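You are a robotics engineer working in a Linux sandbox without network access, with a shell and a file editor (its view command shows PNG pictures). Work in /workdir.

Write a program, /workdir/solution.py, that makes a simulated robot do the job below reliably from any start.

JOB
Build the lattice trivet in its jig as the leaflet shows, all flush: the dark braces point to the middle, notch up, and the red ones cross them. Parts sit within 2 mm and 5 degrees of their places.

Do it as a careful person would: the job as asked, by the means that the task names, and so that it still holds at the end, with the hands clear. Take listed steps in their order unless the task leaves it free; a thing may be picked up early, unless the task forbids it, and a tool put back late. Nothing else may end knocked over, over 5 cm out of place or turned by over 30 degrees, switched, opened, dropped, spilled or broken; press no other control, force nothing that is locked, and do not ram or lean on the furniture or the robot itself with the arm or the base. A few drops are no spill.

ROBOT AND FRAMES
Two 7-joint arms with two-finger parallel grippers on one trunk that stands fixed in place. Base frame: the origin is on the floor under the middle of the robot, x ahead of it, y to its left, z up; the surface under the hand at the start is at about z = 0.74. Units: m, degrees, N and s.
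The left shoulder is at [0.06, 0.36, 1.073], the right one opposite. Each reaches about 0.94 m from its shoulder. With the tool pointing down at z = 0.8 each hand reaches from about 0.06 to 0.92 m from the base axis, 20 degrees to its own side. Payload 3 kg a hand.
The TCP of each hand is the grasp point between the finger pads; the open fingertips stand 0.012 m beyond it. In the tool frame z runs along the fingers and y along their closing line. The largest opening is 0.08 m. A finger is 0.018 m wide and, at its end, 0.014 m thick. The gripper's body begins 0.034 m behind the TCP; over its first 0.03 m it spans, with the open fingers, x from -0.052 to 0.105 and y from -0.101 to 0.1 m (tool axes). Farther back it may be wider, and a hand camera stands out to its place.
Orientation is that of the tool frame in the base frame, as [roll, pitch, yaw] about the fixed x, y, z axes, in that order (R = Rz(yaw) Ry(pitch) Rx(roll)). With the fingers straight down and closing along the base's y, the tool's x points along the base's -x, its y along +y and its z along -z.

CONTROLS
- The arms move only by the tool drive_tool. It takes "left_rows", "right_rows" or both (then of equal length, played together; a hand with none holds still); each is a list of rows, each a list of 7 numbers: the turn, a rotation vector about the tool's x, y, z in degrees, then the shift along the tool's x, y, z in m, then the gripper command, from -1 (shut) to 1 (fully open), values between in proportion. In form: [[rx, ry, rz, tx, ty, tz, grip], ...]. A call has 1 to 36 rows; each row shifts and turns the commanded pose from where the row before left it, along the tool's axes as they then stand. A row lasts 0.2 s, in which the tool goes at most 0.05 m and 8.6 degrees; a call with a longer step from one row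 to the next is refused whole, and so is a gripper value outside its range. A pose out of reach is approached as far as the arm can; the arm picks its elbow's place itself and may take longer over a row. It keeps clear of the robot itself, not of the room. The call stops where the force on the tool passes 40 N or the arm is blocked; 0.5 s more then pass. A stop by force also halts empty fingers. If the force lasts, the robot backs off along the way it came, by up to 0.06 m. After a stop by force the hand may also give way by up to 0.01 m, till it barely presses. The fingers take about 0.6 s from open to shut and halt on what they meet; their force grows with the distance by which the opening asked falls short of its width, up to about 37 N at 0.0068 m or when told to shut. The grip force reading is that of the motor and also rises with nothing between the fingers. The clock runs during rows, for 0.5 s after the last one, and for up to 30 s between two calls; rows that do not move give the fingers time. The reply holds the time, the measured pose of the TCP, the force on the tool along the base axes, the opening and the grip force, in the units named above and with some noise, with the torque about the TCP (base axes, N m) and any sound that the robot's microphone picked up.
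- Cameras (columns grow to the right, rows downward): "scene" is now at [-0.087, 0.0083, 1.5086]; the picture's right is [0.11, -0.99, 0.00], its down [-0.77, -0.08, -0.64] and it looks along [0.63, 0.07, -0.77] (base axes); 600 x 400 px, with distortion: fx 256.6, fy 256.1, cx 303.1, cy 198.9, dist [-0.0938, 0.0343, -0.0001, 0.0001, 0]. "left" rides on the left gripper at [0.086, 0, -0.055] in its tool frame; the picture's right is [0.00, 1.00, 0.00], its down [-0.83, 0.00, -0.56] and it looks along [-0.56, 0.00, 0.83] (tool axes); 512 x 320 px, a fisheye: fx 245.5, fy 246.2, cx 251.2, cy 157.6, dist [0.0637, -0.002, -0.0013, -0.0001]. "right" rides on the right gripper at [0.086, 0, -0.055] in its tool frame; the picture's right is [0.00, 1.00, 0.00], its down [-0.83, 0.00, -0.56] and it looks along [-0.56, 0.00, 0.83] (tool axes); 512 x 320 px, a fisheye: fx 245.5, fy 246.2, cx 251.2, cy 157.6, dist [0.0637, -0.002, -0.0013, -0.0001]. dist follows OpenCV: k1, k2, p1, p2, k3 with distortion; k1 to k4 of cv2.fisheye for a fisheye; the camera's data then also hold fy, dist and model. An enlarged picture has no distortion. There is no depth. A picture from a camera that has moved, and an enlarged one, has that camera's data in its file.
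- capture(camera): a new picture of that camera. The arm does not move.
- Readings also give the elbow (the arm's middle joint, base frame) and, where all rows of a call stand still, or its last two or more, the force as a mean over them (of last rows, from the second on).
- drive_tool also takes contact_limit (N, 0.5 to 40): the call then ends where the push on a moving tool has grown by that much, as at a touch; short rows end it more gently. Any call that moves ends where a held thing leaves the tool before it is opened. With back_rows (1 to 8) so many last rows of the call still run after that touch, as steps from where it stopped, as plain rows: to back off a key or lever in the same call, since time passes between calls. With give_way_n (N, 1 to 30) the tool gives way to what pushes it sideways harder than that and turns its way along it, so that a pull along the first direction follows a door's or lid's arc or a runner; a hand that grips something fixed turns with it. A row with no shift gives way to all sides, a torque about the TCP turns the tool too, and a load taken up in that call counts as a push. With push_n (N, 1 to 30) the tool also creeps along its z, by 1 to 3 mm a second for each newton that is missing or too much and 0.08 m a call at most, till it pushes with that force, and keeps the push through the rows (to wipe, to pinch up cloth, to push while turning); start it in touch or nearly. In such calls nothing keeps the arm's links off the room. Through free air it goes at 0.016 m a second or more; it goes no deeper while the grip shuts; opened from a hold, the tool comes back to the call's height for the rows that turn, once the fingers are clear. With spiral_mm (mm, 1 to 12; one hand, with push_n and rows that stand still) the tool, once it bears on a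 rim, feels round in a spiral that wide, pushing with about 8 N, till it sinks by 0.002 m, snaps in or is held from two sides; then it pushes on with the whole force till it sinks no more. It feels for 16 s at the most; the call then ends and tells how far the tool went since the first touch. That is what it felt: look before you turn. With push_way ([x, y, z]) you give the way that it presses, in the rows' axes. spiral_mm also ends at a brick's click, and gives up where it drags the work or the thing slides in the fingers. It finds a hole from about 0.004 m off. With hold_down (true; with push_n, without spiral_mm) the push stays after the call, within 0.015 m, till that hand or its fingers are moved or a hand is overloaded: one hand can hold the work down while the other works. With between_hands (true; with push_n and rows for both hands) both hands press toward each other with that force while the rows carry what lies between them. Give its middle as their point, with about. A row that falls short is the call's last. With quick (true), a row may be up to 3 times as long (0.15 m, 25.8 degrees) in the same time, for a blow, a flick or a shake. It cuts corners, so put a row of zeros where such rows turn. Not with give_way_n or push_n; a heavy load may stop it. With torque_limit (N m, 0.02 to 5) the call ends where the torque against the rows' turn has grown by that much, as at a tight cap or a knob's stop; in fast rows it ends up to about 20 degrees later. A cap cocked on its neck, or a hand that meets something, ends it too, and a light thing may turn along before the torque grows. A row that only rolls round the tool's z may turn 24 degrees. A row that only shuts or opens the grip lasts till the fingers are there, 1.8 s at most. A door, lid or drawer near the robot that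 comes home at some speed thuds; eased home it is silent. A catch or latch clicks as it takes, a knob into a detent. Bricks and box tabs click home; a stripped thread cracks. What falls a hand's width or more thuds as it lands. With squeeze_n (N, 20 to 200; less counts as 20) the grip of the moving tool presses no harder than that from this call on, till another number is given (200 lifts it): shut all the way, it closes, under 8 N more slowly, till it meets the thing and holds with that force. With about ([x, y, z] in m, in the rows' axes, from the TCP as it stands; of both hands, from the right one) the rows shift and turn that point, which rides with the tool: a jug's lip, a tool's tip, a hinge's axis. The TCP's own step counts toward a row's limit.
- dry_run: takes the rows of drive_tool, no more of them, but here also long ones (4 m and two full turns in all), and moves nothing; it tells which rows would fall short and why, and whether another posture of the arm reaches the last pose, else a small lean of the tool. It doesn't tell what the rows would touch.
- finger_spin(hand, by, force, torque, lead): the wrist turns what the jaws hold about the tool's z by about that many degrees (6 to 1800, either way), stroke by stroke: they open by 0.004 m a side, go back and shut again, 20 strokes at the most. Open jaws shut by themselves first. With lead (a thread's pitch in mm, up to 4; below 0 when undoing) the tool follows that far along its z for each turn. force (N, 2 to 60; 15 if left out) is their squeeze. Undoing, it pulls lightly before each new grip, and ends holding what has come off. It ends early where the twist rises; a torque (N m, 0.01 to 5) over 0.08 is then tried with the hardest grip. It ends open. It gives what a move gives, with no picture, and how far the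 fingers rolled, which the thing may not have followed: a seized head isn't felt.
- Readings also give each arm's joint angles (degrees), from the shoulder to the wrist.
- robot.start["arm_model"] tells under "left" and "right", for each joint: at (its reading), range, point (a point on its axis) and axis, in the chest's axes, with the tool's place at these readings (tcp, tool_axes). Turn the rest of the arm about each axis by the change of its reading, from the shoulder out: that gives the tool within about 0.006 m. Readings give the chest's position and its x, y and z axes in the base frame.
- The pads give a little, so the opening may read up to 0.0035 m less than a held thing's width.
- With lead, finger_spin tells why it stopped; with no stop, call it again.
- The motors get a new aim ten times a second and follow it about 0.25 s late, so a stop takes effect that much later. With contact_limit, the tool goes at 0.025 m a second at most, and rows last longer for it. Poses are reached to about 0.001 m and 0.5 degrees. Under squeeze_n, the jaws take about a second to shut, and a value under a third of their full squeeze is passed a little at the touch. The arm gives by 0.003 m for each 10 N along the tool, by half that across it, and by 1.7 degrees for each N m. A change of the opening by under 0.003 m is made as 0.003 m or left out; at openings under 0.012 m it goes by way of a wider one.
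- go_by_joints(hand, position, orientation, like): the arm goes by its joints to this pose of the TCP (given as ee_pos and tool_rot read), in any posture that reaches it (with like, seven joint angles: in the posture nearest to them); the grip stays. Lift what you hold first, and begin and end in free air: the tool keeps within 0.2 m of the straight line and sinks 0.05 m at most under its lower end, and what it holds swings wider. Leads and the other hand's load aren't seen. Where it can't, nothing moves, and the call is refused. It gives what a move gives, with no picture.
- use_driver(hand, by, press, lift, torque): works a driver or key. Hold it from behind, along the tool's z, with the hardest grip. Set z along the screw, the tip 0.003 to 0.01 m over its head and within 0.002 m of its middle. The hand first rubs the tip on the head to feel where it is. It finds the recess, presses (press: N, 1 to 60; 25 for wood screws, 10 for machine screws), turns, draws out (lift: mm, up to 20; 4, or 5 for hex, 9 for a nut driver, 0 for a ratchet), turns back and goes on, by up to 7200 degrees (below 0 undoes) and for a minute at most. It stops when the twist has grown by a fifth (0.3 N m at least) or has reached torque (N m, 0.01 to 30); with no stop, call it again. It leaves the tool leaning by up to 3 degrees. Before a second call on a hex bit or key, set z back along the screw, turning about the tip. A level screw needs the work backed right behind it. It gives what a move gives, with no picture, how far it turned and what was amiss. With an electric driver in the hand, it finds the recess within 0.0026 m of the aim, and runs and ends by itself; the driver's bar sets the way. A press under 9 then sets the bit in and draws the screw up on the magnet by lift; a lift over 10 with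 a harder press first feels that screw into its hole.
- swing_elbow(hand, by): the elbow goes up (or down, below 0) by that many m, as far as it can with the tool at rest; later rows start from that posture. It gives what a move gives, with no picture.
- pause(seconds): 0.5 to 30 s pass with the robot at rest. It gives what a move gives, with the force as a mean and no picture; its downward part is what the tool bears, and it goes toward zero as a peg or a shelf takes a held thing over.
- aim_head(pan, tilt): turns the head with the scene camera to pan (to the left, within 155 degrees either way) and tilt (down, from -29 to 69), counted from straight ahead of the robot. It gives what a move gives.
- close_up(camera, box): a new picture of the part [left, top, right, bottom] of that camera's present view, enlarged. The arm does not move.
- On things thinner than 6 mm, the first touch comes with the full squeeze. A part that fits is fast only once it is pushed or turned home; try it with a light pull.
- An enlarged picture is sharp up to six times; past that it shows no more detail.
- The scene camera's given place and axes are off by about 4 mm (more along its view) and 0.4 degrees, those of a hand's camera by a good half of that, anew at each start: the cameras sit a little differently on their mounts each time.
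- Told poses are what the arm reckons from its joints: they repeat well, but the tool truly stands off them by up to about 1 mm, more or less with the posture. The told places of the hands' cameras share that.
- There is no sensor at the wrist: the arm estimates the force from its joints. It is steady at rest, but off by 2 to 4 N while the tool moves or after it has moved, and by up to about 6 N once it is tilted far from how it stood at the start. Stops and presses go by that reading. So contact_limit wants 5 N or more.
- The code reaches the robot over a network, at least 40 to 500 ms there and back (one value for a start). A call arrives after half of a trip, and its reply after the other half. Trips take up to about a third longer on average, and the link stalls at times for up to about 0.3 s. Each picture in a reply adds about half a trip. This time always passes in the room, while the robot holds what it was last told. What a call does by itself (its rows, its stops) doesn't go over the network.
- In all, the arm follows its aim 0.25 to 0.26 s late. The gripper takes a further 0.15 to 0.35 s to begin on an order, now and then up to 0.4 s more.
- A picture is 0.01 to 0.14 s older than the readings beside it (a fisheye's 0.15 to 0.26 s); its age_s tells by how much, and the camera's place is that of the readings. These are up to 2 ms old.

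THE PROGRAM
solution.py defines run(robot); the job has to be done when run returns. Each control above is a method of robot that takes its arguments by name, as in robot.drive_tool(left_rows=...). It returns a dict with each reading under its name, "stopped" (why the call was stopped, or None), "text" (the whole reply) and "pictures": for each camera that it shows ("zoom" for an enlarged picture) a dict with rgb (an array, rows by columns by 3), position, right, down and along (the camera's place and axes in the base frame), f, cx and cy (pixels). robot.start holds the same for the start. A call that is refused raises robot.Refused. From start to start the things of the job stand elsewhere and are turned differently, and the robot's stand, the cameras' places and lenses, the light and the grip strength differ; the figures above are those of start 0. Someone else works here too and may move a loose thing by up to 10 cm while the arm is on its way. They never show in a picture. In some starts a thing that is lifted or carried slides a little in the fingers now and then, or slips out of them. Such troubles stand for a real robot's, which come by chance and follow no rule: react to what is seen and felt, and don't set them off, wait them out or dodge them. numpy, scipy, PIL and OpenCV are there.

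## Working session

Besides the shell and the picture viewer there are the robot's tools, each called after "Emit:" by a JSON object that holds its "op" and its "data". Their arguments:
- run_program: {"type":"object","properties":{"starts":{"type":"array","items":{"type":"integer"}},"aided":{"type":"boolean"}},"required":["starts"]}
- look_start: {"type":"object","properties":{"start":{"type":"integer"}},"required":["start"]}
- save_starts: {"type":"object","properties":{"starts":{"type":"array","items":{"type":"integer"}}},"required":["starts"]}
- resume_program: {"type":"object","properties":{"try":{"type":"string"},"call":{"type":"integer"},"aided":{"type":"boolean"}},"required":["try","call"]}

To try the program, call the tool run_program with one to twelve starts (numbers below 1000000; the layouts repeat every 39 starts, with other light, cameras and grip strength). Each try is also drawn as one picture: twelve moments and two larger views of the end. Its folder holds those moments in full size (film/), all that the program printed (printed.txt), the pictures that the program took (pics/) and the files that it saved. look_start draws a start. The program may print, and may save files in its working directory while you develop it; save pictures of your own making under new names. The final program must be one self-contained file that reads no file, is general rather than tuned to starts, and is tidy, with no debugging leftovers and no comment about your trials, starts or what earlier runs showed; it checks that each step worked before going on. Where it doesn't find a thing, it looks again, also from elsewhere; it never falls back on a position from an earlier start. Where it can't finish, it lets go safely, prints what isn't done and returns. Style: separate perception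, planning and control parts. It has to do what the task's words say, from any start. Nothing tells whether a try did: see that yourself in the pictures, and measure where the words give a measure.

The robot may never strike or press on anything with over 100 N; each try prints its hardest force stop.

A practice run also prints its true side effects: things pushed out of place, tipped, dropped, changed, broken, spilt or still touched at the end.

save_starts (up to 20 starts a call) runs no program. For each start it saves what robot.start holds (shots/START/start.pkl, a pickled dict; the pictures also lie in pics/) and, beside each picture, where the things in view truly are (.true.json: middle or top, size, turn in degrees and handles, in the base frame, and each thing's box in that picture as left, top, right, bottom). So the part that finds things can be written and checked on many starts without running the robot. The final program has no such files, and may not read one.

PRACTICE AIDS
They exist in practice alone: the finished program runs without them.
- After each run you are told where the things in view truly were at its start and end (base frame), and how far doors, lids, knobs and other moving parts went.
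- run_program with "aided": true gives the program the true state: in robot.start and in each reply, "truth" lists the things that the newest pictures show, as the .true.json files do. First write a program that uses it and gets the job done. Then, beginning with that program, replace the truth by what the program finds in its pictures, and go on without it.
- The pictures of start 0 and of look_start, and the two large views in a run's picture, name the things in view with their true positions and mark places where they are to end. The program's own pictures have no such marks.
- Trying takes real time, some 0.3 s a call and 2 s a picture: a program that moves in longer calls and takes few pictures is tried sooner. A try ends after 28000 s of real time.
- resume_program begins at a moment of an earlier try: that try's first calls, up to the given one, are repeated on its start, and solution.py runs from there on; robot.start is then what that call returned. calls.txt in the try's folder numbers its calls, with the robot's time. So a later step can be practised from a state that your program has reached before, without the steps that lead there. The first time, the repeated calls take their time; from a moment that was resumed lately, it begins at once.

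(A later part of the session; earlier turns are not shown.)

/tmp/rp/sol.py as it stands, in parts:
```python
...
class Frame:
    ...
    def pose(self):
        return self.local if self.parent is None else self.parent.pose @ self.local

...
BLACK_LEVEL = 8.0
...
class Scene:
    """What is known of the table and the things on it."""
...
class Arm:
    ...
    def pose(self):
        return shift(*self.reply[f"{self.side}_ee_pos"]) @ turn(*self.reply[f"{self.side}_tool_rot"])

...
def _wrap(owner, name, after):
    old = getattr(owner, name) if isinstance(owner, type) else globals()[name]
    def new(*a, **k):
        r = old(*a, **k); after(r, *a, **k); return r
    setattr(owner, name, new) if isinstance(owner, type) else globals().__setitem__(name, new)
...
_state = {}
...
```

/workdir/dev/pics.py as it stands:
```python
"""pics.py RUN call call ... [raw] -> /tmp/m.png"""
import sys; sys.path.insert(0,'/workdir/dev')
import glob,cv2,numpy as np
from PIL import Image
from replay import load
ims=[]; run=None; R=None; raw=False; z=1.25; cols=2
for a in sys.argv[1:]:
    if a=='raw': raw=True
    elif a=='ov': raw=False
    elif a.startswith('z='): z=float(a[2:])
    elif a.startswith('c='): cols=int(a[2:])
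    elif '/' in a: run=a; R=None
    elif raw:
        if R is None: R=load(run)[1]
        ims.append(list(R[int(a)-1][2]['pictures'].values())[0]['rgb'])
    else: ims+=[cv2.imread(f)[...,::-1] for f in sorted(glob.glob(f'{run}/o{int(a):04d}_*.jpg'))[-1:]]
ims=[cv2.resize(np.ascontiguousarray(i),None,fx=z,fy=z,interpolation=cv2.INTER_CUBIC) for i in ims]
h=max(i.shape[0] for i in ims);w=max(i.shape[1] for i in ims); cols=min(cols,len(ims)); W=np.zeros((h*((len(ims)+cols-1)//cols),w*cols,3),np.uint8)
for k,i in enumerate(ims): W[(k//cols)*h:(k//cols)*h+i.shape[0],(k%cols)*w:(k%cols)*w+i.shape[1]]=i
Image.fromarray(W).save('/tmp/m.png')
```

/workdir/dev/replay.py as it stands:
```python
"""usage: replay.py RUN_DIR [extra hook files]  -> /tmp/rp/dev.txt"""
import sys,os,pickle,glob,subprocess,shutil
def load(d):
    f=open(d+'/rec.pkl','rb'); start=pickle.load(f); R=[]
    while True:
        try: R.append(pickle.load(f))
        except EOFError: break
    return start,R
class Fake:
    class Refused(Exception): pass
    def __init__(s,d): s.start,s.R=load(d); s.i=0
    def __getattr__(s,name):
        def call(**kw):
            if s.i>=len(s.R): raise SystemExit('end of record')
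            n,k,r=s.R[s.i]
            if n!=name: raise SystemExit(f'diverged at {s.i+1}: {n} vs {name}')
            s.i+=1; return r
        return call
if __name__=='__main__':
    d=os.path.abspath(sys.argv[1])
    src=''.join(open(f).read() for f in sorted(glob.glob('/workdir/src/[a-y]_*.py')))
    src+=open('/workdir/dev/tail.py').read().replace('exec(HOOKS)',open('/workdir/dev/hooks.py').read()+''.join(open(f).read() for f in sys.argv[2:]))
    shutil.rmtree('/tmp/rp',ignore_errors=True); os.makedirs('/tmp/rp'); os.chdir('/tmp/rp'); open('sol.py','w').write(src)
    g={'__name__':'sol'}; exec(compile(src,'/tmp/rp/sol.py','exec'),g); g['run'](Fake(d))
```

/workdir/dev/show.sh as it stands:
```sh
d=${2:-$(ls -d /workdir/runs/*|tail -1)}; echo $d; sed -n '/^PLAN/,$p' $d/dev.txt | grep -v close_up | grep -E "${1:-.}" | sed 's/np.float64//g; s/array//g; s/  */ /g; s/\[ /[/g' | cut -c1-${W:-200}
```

View /tmp/m.png

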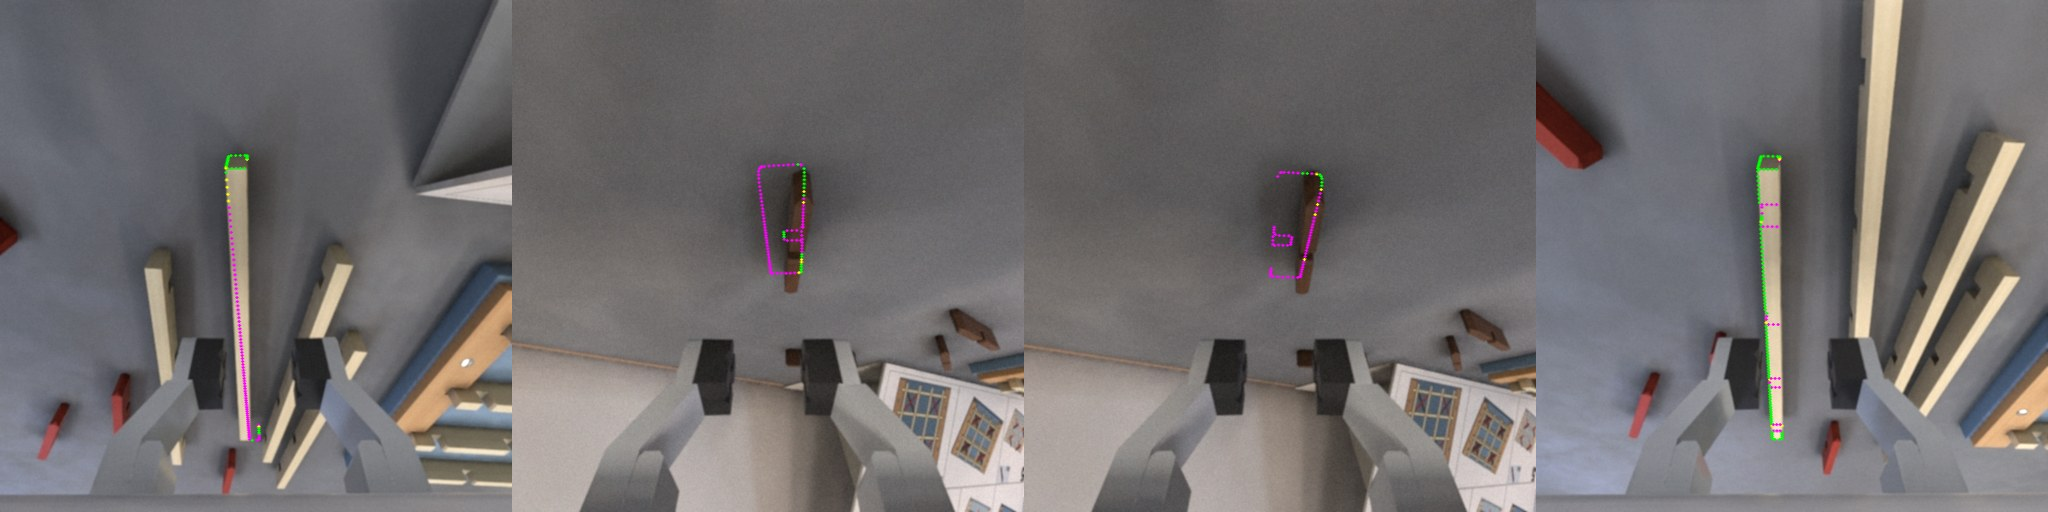

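```bash
cd /workdir && W=250 bash dev/show.sh '.' runs/018_start3 | grep -v SURVEY | awk '/#(22[0-9]|24[0-9]|36[0-5]|45[0-9]|57[6-9]|580) |PLAN (upper bar 3|dark brace 4|red brace [24])|SETBACK/' | cut -c1-230
python3 - <<'E'
import sys; sys.path.insert(0,'dev')
from replay import load
s,R=load('runs/018_start3')
for i in (244,245,246,247,248,455,456,457,579,580):
    n,k,r=R[i-1]; print(i,n,r.get('left_joint angles'),r.get('left_elbow'),[l for l in r['text'].split('\n') if ':' not in l[:24]][:3])
print([j['range'] for j in s['arm_model']['left']['joints']] if 'joints' in s['arm_model']['left'] else s['arm_model']['left'].keys())
E
```

```text
PLAN upper bar 3 left 0.95 [624.15 243.76] pick [180, 0, -4] put [624.72 -108.67] [180, 0, 180] 24
 #220 t=379.3 l n=1 [566. -107.9 802.6] [180.0, 3.7, -179.7] F [-1.9, 1.3, -2.3] w 0.0141 
 #221 t=380.9 l n=5 [682.2 -108.2 801.2] [-179.8, -0.1, 179.7] F [-1.2, 0.7, -0.4] w 0.0 
 #222 t=383.4 l n=10 [683.5 -108.3 788.4] [-179.7, 0.0, 179.7] F [0.6, 3.0, 0.8] w 0.0 stopped in row 10 (left hand): the force on the tool changed by as much as was asked; the 
 #223 t=390.9 l n=35 [685.7 -111. 788.2] [-179.2, 0.5, 179.7] F [-5.3, 4.1, 31.5] w 0.0 
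 #224 t=391.9 l n=2 [685.2 -110.4 788.5] [-179.2, 0.5, 179.6] F [0.1, -0.9, 13.3] w 0.0 
 #225 t=392.8 l n=1 [682.8 -108.3 792.3] [-179.5, 0.1, 179.7] F [-1.2, 1.2, -0.4] w 0.0 
SETBACK the left hand fell short
 #226 t=393.8 r n=2 [279.7 -660. 999.5] [180.0, 0.1, 150.6] F [1.1, -1.3, 0.7] w 0.0 
 #227 t=394.7 l n=2 [683.2 -108.6 801.6] [-179.5, 0.2, 179.7] F [-1.7, 1.1, -1.3] w 0.0 
 #228 t=402.5 l n=36 [336.7 653.7 977.8] [-179.5, 0.0, -152.5] F [-1.5, 0.9, -0.5] w 0.0 
 #229 t=404.8 l n=9 [278.3 660.7 993.9] [-179.4, -0.4, -149.8] F [-1.5, 0.5, -0.6] w 0.0 
PLAN upper bar 3 left 1.68 [617.41 192.97] pick [180, 0, 4] put [624.45 -108.54] [180, 0, 180] 24
 #240 t=422.1 l n=5 [680.1 195.5 813.5] [179.7, -0.1, 3.5] F [-0.6, 0.3, -0.8] w 0.0239 
 #241 t=422.8 l n=1 [680.2 197.2 809.8] [179.7, -0.1, 3.5] F [-1.7, 2.0, -0.6] w 0.0239 
 #243 t=424.4 l n=3 [679.6 196.8 776.2] [179.7, -0.1, 3.5] F [-2.6, -0.6, -0.5] w 0.0239 
 #244 t=425.9 l n=5 [680.3 196.8 760.8] [179.7, -0.1, 3.5] F [-0.8, -0.2, -0.6] w 0.0239 
 #245 t=427.1 l n=1 [680.4 196.9 760.7] [179.7, -0.1, 3.5] F [-0.9, -0.1, -0.5] w 0.0071 
 #246 t=428.2 l n=3 [679.1 197.8 811. ] [179.7, -0.1, 3.5] F [-0.1, 1.2, -0.7] w 0.0073 
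 #247 t=434.0 l n=35 [589.2 -65. 813.7] [-179.7, 0.3, 153.6] F [-0.9, -0.5, -0.1] w 0.0073 left hand out of reach, approached as far as the arm can: row 26 (row 26: joint 1, 2 at it
 #248 t=434.9 l n=6 [585.1 -68.2 813.9] [-179.5, 0.2, 157.7] F [0.3, 0.9, -1.6] w 0.0073 left hand out of reach, approached as far as the arm can: row 2 (row 2: joint 1, 2 at its 
SETBACK the left hand fell short
 #249 t=436.0 r n=2 [279.6 -660. 999.5] [180.0, 0.1, 150.6] F [1.4, -1.3, -0.1] w 0.0 
PLAN dark brace 4 right 2.69 [726.31 -255.19] pick [180, 7, 102] put [562.23 -77.43] [-180, 7, -135] 23
 #360 t=612.0 r n=36 [724.1 -236.3 809.9] [179.7, 6.7, 113.1] F [1.2, -0.9, -0.5] w 0.0231 
 #361 t=613.9 r n=7 [728.3 -253.1 811. ] [179.9, 7.2, 102.6] F [-1.6, -1.4, -1.0] w 0.0231 
 #362 t=614.7 r n=1 [726.6 -254.1 810.3] [179.9, 7.2, 102.6] F [0.6, -1.3, 0.1] w 0.0231 
 #364 t=616.0 r n=3 [726.4 -253.2 776.6] [179.9, 7.2, 102.6] F [2.0, -1.6, -0.9] w 0.0231 
 #365 t=617.8 r n=5 [726.8 -252.3 765.4] [179.4, 7.1, 102.6] F [0.0, -1.2, 1.6] w 0.0231 stopped in row 5 (right hand): the force on the tool changed by as much as was asked; the 
SETBACK the fingers met something beside a dark brace
PLAN dark brace 4 right 2.57 [726.81 -255.03] pick [180, 7, 102] put [562.23 -77.43] [-180, 7, -135] 23
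SETBACK the fingers met something beside a dark brace
PLAN dark brace 4 right 1.83 [726.11 -253.9 ] pick [180, 7, 102] put [562.23 -77.43] [-180, 7, -135] 23
PLAN red brace 2 left 2.64 [598.36 326.02] pick [180, 0, -9] put [686.54 -77.57] [180, 0, 45] 23
 #451 t=758.4 l n=3 [599.3 326.2 775.8] [179.8, 0.1, -8.6] F [-2.4, -0.5, 0.2] w 0.0231 
 #452 t=759.5 l n=3 [597.4 327.1 775.8] [179.8, 0.1, -8.6] F [0.2, 0.7, -1.0] w 0.0231 
 #453 t=761.3 l n=6 [597.7 326.7 760.9] [179.8, 0.1, -8.6] F [-0.9, -0.1, -0.5] w 0.0231 
 #454 t=762.5 l n=1 [597.7 326.7 761.1] [179.8, 0.1, -8.6] F [-1.3, 0.3, 0.1] w 0.0061 
 #455 t=763.6 l n=3 [597.4 327.3 810.9] [179.9, -0.1, -8.6] F [-1.9, 0.1, -0.9] w 0.0061 
 #456 t=766.6 l n=17 [691.3 -0.7 812.9] [179.6, 0.0, 35.8] F [-1.0, -0.4, -1.8] w 0.0061 left hand out of reach, approached as far as the arm can: row 12 (row 12: joint 1 at its e
 #457 t=767.3 l n=3 [690.7 0.2 812.5] [179.7, 0.1, 36.3] F [-3.1, 0.7, -0.3] w 0.0061 left hand out of reach, approached as far as the arm can: row 1 (row 1: joint 1 at its end
SETBACK the left hand fell short
 #458 t=768.3 r n=2 [280.1 -660.2 1000.1] [-180.0, 0.2, 150.3] F [2.0, -0.7, -2.5] w 0.0 
 #459 t=769.2 l n=2 [690.8 0.4 812.7] [179.7, 0.1, 36.4] F [-2.8, 0.7, -0.5] w 0.0061 
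PLAN red brace 2 left 2.62 [538.81 180.09] pick [180, 0, 150] put [686.92 -77.65] [-180, 0, -135] 23
SETBACK the left hand fell short
PLAN red brace 2 right 2.62 [436.73 -21.13] pick [180, 0, -60] put [686.97 -76.76] [180, 0, -135] 23
PLAN red brace 4 left 2.72 [796.48 298.63] pick [180, 0, -7] put [562.92 -76.76] [180, 0, -45] 23
 #576 t=949.0 l n=2 [562.7 -72.9 805.7] [179.6, 1.2, -44.5] F [-0.2, -0.7, -1.6] w 0.0061 
 #577 t=950.8 l n=5 [574.5 -81.6 814.5] [180.0, -3.0, -44.1] F [-1.1, -0.2, -2.1] w 0.0061 left hand out of reach, approached as far as the arm can: row 5 (row 5: joint 1, 2 at its 
 #579 t=953.4 l n=3 [552.7 -62.7 814. ] [179.6, 0.8, -44.1] F [-1.3, 0.4, -0.5] w 0.0061 
 #580 t=954.7 l n=15 [542.5 -54.8 789.1] [178.5, 8.4, -45.3] F [0.3, 1.7, 3.3] w 0.0061 left hand out of reach, approached as far as the arm can: row 4 (row 4: joint 1, 2 at its 
SETBACK the left hand fell short
PLAN red brace 4 right 2.62 [435.61 -18.67] pick [-180, 0, -120] put [562.43 -76.61] [180, 0, 135] 23
244 drive_tool [147.4, -64.1, -126.1, 99.5, -64.6, 53.2, -126.7] [0.3529, 0.4691, 1.167] ["left joints allow a turn about the tool's z of: [80.0, -250.0]"]
245 drive_tool [147.4, -64.1, -126.1, 99.5, -64.6, 53.3, -126.8] [0.3529, 0.4691, 1.167] ["left joints allow a turn about the tool's z of: [80.0, -250.0]"]
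246 drive_tool [144.2, -59.9, -121.4, 101.9, -61.6, 56.7, -127.7] [0.3399, 0.476, 1.194] ["left joints allow a turn about the tool's z of: [80.0, -260.0]"]
247 drive_tool [163.6, -98.8, -89.2, 90.9, -98.8, 90.5, 48.0] [0.3829, 0.369, 1.0262] ['left hand out of reach, approached as far as the arm can: row 26 (row 26: joint 1, 2 at its end (1 is at the shoulder); short by 0.006 m and 3.0 degrees)', "left joints allow a turn about the tool's z of: [250.0, -70.0]"]
248 drive_tool [163.8, -98.7, -89.2, 91.2, -98.6, 90.4, 52.6] [0.3832, 0.368, 1.026] ['left hand out of reach, approached as far as the arm can: row 2 (row 2: joint 1, 2 at its end (1 is at the shoulder); short by 0.006 m and 2.0 degrees)', "left joints allow a turn about the tool's z of: [260.0, -60.0]"]
455 drive_tool [109.4, -79.1, -101.6, 122.5, -86.8, 74.3, -138.3] [0.241, 0.629, 1.116] ["left joints allow a turn about the tool's z of: [70.0, -290.0]"]
456 drive_tool [163.8, -93.8, -92.9, 76.3, -93.0, 86.0, -83.9] [0.386, 0.369, 1.048] ['left hand out of reach, approached as far as the arm can: row 12 (row 12: joint 1 at its end (1 is at the shoulder); short by 0.009 m and 1.0 degrees)', "left joints allow a turn about the tool's z of: [120.0, -200.0]"]
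457 drive_tool [163.6, -95.4, -91.1, 76.5, -94.9, 87.3, -83.4] [0.385, 0.37, 1.042] ['left hand out of reach, approached as far as the arm can: row 1 (row 1: joint 1 at its end (1 is at the shoulder); short by 0.019 m and 2.0 degrees)', "left joints allow a turn about the tool's z of: [120.0, -200.0]"]
579 drive_tool [161.5, -91.8, -94.9, 97.3, -91.6, 85.8, -145.2] [0.3849, 0.3819, 1.0559] ["left joints allow a turn about the tool's z of: [60.0, -260.0]"]
580 drive_tool [163.7, -98.7, -91.5, 93.0, -93.1, 95.4, -148.0] [0.3831, 0.368, 1.0229] ['left hand out of reach, approached as far as the arm can: row 4 (row 4: joint 1, 2 at its end (1 is at the shoulder); short by 0.008 m and 2.0 degrees)', "left joints allow a turn about the tool's z of: [60.0, -260.0]"]
dict_keys(['at', 'range', 'point', 'axis', 'slides', 'tcp', 'tool_axes'])
```

```bash
cd /workdir && python3 - <<'E'
import sys; sys.path.insert(0,'dev')
from replay import load
import numpy as np
np.set_printoptions(precision=0,suppress=True,linewidth=200)
s,R=load('runs/018_start3')
m=s['arm_model']['left']; print({k:np.round(m[k],3).tolist() for k in ('at','range','point','axis')})
for st in (3,0,4):
    s,R=load(f'runs/018_start{st}')
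    for side in ('left','right'):
        last=None; out=[]
        for i,(n,k,r) in enumerate(R,1):
            if n=='drive_tool' and side+'_rows' in k:
                q=np.array(r[side+'_joint angles'])
                if last is None or np.abs(q-last)[:3].max()>30:
                    out.append(f"#{i} {q[:4].round().astype(int).tolist()} @{(np.array(r[side+'_ee_pos'])[:2]*100).round().astype(int).tolist()}"); last=q
        print(st,side,' '.join(out[:22]))
E
```

```text
{'at': [7.61, -6.11, 6.49, 133.33, 0.89, 52.83, 13.54], 'range': [[-164.0, 164.0], [-99.0, 99.0], [-164.0, 164.0], [6.0, 174.0], [-164.0, 164.0], [-33.0, 179.0], [-209.0, 119.0]], 'point': [[0.06, 0.36, 0.0], [0.06, 0.36, 0.0], [0.027, 0.364, 0.314], [0.106, 0.344, 0.323], [0.452, 0.26, 0.156], [0.452, 0.26, 0.156], [0.537, 0.24, 0.049]], 'axis': [[0.0, 0.0, -1.0], [0.132, 0.991, 0.0], [0.106, -0.014, -0.994], [0.243, 0.97, 0.012], [-0.774, 0.186, 0.605], [0.234, 0.972, -0.0], [0.002, 0.0, 1.0]]}
3 left #2 [-28, -28, -26, 156] @[28, 66] #22 [21, 22, 9, 112] @[60, 6] #33 [-25, -29, -30, 156] @[28, 66] #146 [17, 32, 1, 114] @[64, 18] #199 [66, 47, -26, 93] @[56, -11] #228 [4, -26, -52, 151] @[34, 65] #239 [142, -58, -122, 103] @[68, 22] #247 [164, -99, -89, 91] @[59, -6] #257 [25, -81, -68, 150] @[28, 66] #428 [92, -78, -101, 135] @[53, 40] #434 [156, -86, -100, 84] @[69, 5] #449 [110, -80, -102, 122] @[60, 33] #456 [164, -94, -93, 76] @[69, 0] #460 [123, -79, -101, 128] @[54, 18] #466 [25, -79, -68, 150] @[28, 66] #475 [123, -78, -102, 128] @[54, 18] #481 [164, -97, -90, 80] @[66, -2] #491 [24, -80, -68, 150] @[28, 66] #526 [109, -84, -100, 111] @[65, 39] #533 [145, -81, -101, 111] @[57, 5] #590 [22, -74, -67, 150] @[28, 66]
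3 right #1 [-28, -28, -26, 156] @[28, -66] #11 [20, 20, 7, 116] @[59, -9] #21 [-24, -29, -30, 155] @[28, -66] #35 [10, 10, -17, 156] @[45, -42] #42 [28, 48, -5, 86] @[72, -8] #62 [42, 16, -5, 146] @[42, -9] #91 [35, 50, -1, 83] @[66, 5] #94 [4, 29, -4, 121] @[64, -36] #117 [36, 43, 2, 97] @[59, 5] #120 [-4, 61, -8, 61] @[82, -48] #127 [28, 25, 2, 128] @[53, -8] #143 [-22, -29, -32, 155] @[28, -66] #267 [36, 18, 2, 142] @[43, -7] #276 [24, 60, 18, 66] @[68, 8] #360 [38, 47, -30, 98] @[72, -24] #368 [-7, -35, -47, 154] @[28, -66] #378 [38, 47, -31, 97] @[72, -25] #385 [-8, -34, -46, 154] @[28, -66] #395 [37, 46, -30, 98] @[72, -25] #403 [25, 27, 4, 127] @[56, -8] #426 [-24, -28, -31, 155] @[28, -66] #501 [36, 22, 6, 136] @[43, -2]
0 left #2 [-34, -27, -21, 156] @[28, 66] #24 [9, 14, 6, 126] @[59, 21] #42 [-39, -26, -15, 156] @[28, 66] #52 [22, 23, 21, 134] @[42, 0] #74 [-38, -26, -16, 156] @[28, 66] #102 [4, 36, 11, 111] @[65, 20] #106 [-38, -26, -16, 155] @[28, 66] #164 [-13, 31, 7, 116] @[65, 41] #232 [18, 33, 14, 116] @[56, 4] #258 [31, 66, 4, 59] @[71, -8] #278 [-30, -27, -24, 155] @[28, 66] #360 [-3, 10, -8, 156] @[45, 45] #370 [14, 41, 1, 100] @[69, 20] #383 [-46, 24, 24, 133] @[55, 53] #390 [7, 46, 20, 93] @[68, 7] #413 [33, 24, -13, 132] @[56, 20] #429 [-33, 37, 23, 110] @[67, 48] #438 [23, 29, 6, 122] @[56, 8] #459 [-29, -27, -24, 155] @[29, 66]
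0 right #1 [-18, -31, -37, 155] @[28, -66] #11 [40, 33, -2, 95] @[60, 6] #22 [-11, -31, -42, 154] @[30, -66] #76 [31, 29, -15, 122] @[61, -21] #100 [-2, -32, -49, 153] @[31, -66] #108 [36, 38, -21, 110] @[66, -19] #161 [13, -23, -54, 148] @[38, -63] #280 [37, 44, -23, 98] @[70, -17] #313 [73, 63, -37, 70] @[56, 20] #332 [35, 54, -18, 77] @[74, -9] #357 [-1, -16, -38, 149] @[39, -62]
4 left #2 [-27, -28, -27, 155] @[28, 66] #22 [18, 26, 5, 106] @[65, 11] #38 [14, 57, 9, 70] @[77, 10] #59 [-24, -21, -26, 153] @[32, 66] #174 [6, 42, 6, 97] @[72, 23] #225 [54, 46, -19, 92] @[61, -6] #238 [-5, 45, 13, 93] @[74, 28] #260 [-36, -24, -15, 155] @[30, 66] #294 [8, 53, 17, 80] @[74, 10] #297 [-40, -26, -14, 156] @[28, 66] #381 [-4, 18, 4, 141] @[54, 36] #388 [32, 51, -14, 81] @[74, 10] #452 [-6, 49, 9, 84] @[78, 35] #459 [44, 42, -10, 98] @[61, -3] #477 [-12, -33, -42, 155] @[28, 66]
4 right #1 [-28, -28, -26, 155] @[28, -66] #11 [21, 31, 9, 97] @[65, -3] #21 [-25, -29, -29, 156] @[28, -66] #61 [11, 24, -4, 130] @[59, -29] #73 [29, 55, -2, 80] @[71, -3] #171 [-19, -28, -32, 155] @[30, -65] #262 [10, 44, -1, 95] @[74, -23] #269 [43, 63, -14, 63] @[73, 10] #291 [2, -25, -49, 150] @[35, -65] #298 [15, 46, -18, 91] @[76, -37] #336 [56, 50, -20, 84] @[61, 10] #355 [16, 74, -39, 51] @[89, -40] #365 [62, 40, -30, 112] @[61, -3] #379 [79, 36, -132, 154] @[28, -66]
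```

```bash
cd /workdir && W=250 bash dev/show.sh '.' runs/018_start3 | grep -v SURVEY | awk '/#(38[0-3]|39[6-9]|40[0-1]) /' | cut -c1-200;  python3 dev/pics.py runs/018_start3 363 380 397 z=1.0 c=3; python3 - <<'E'
import sys; sys.path.insert(0,'dev')
from replay import load
s,R=load('runs/018_start3')
print(R[364][2]['text'])
from PIL import Image
import numpy as np,glob
ims=[load(f'runs/018_start{k}')[0]['pictures']['scene']['rgb'] for k in (0,1,2,4,5,6)]
W=np.vstack([np.hstack(ims[:3]),np.hstack(ims[3:])]); Image.fromarray(W).save('/tmp/m2.png')
E
```

```text
 #381 t=641.0 r n=3 [726.8 -252.7 776.7] [179.9, 6.9, 102.6] F [1.5, -1.1, -1.4] w 0.0231 
 #382 t=643.0 r n=6 [727.1 -252.5 765.4] [179.7, 6.8, 102.6] F [2.8, -1.5, -1.8] w 0.0231 stopped in row 6 (right hand): the force on the tool changed by as much as was asked; the 
 #383 t=644.1 r n=3 [726.5 -252.5 801.5] [179.7, 6.8, 102.6] F [1.1, -0.2, -1.1] w 0.0231 
 #396 t=664.9 r n=1 [725.7 -251.9 810.3] [179.7, 7.1, 102.9] F [2.8, -1.3, -0.9] w 0.0231 
 #398 t=666.2 r n=3 [726.9 -254.4 776.5] [179.7, 7.3, 101.9] F [0.9, -1.4, -0.2] w 0.0231 
 #399 t=667.4 r n=3 [726.1 -252.7 777.2] [179.7, 7.2, 101.9] F [0.1, -1.1, -1.2] w 0.0231 
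 #400 t=669.1 r n=6 [726.6 -253. 762.4] [179.4, 7.3, 101.9] F [-1.2, -1.2, 1.4] w 0.0231 
 #401 t=670.3 r n=1 [726.6 -252.8 762.1] [179.4, 7.2, 101.9] F [-1.3, -0.8, 2.3] w 0.0063 
clock: 617.8
left_ee_pos: [0.2798, 0.6605, 1.0001]
left_tool_rot: [-179.7, 0.0, -150.0]
left_wrist_force: [-1.1, 0.5, 1.4]
left_wrist_torque: [-0.09, -0.23, -0.12]
left_grip_width: 0.0204
left_gripper_force: 0.1
left_joint angles: [25.0, -80.5, -68.0, 149.3, -66.0, 92.6, 26.7]
left_elbow: [-0.185, 0.5592, 1.1549]
right_ee_pos: [0.7268, -0.2523, 0.7654]
right_tool_rot: [179.4, 7.1, 102.6]
right_wrist_force: [0.0, -1.2, 1.6]
right_wrist_torque: [0.23, -0.02, 0.07]
right_grip_width: 0.0231
right_gripper_force: 0.1
right_joint angles: [36.5, 52.6, -29.2, 95.0, 25.4, 39.1, 74.9]
right_elbow: [0.321, -0.2171, 1.2081]
right joints allow a turn about the tool's z of: [50.0, -330.0]
chest position: [-0.0001, -0.0, 1.073]
chest axes: [[1.0, 0.0, 0.0], [0.0, 1.0, 0.0], [0.0, 0.0, 1.0]]
head pan, tilt: [0.0, 48.0]
stopped in row 5 (right hand): the force on the tool changed by as much as was asked; the commanded pose now lies on the row's line, as far along as the tool got
```

View /tmp/m.png

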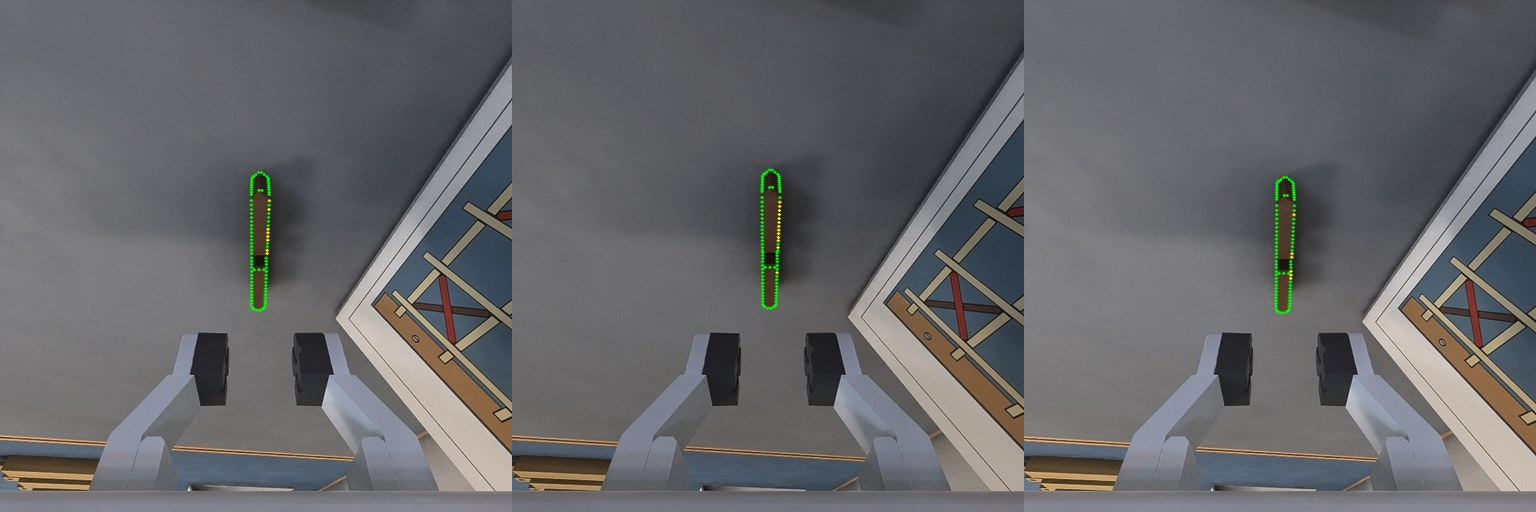

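View /tmp/m2.png

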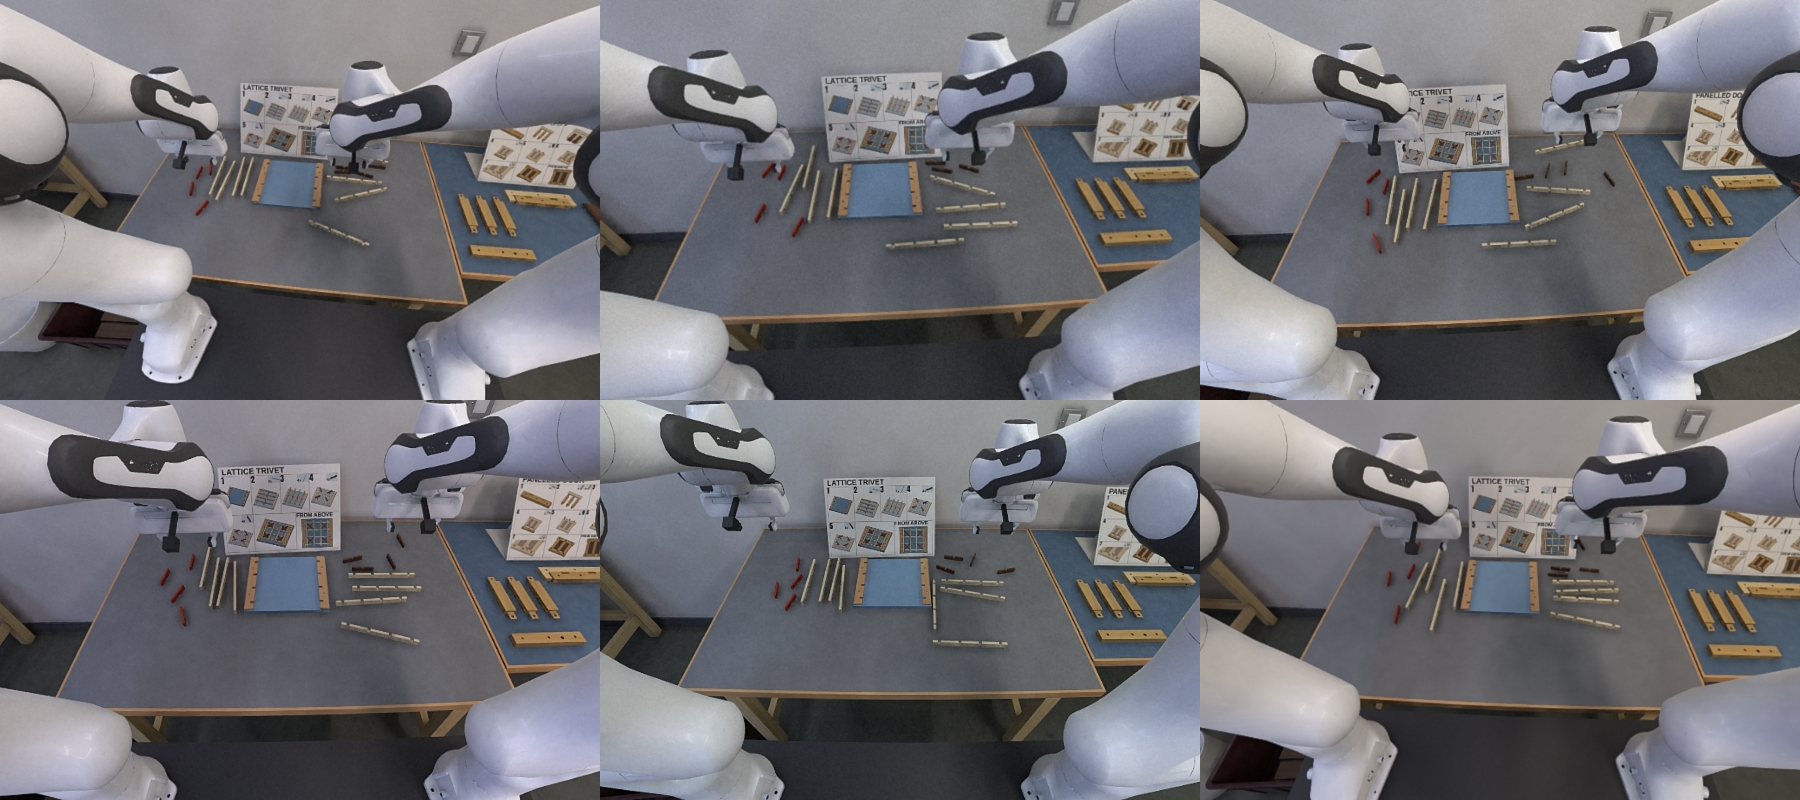

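```bash
cd /workdir && cp -r src src_018 && mkdir -p data && cat > /tmp/h_dump.py <<'E'
import os
_dump=[]
_mh=Scene.measure_hold
def _mh2(s,view,tool,load):
    d=dict(n=_state["robot"].n,place=_state["place"],rgb=(view.rgb-BLACK_LEVEL).astype(np.uint8),f=view.focal,c=view.centre,mount=view.camera.local.copy(),pose=tool.parent.pose.copy(),
           opening=view.blockers[0].solid.high[1]*2-0.056,kind=load.kind.name,hold=load.local.copy(),nominal=_state["carry"].hold,jig=s.jig.pose,leaflet=s.leaflet.pose,
           built={k:(p.kind.name,p.local) for k,p in s.built.items()},loose=[(p.kind.name,p.local) for p in s.loose],first=_state.pop("fresh",False))
    r=_mh(s,view,tool,load); d["result"]=r; _dump.append(d)
    pickle.dump(_dump,open(os.environ["OUT"],"wb")) if d["first"] else None
    return r
Scene.measure_hold=_mh2
_wrap(Builder,"pick_up",lambda r,*a:_state.__setitem__("fresh",True))
import atexit; atexit.register(lambda:pickle.dump(_dump,open(os.environ["OUT"],"wb")))
def _save(*a,**k): pass
E
sed -i "s#shutil.rmtree('/tmp/rp',ignore_errors=True); os.makedirs('/tmp/rp'); os.chdir('/tmp/rp'); open('sol.py','w').write(src)#W=os.environ.get('RP','/tmp/rp'); shutil.rmtree(W,ignore_errors=True); os.makedirs(W); os.chdir(W); open('sol.py','w').write(src)#; s#'/tmp/rp/sol.py'#W+'/sol.py'#" dev/replay.py
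(for k in 0 1 2 3; do OUT=/workdir/data/holds$k.pkl RP=/tmp/rpa OMP_NUM_THREADS=1 python3 dev/replay.py runs/018_start$k /tmp/h_dump.py; done) > /tmp/a.log 2>&1 &
(for k in 4 5 6 7; do OUT=/workdir/data/holds$k.pkl RP=/tmp/rpb OMP_NUM_THREADS=1 python3 dev/replay.py runs/018_start$k /tmp/h_dump.py; done) > /tmp/b.log 2>&1 &
wait; cat /tmp/a.log /tmp/b.log | tail; ls -la data
```

```text
~~~~^^^^^^^^^^^^^^^^^^^^^^^^^^^^^^^^^^^^^^^^^^^^^^^^^^^^^^^^^^^^^^^^^^^^^^^^^^^^
  File "/tmp/rpa/sol.py", line 1239, in inspect
    arm, scene, part = self.arms[carry.side], self.scene, carry.part
                                 ^^^^^^^^^^
AttributeError: 'NoneType' object has no attribute 'side'

not done: lower bar 3
not done: upper bar 4
not done: dark brace 1
total 244608
drwxr-xr-x  2 agent agent     4096 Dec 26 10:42 .
drwxr-xr-x 10 agent agent     4096 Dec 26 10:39 ..
-rw-r--r--  1 agent agent 41740197 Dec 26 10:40 holds0.pkl
-rw-r--r--  1 agent agent 39378580 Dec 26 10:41 holds1.pkl
-rw-r--r--  1 agent agent 13388752 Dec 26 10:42 holds2.pkl
-rw-r--r--  1 agent agent 51195254 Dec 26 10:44 holds3.pkl
-rw-r--r--  1 agent agent 52763487 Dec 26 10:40 holds4.pkl
-rw-r--r--  1 agent agent  7879359 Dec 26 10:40 holds5.pkl
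-rw-r--r--  1 agent agent 22840800 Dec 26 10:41 holds6.pkl
-rw-r--r--  1 agent agent 21271016 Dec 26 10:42 holds7.pkl
```

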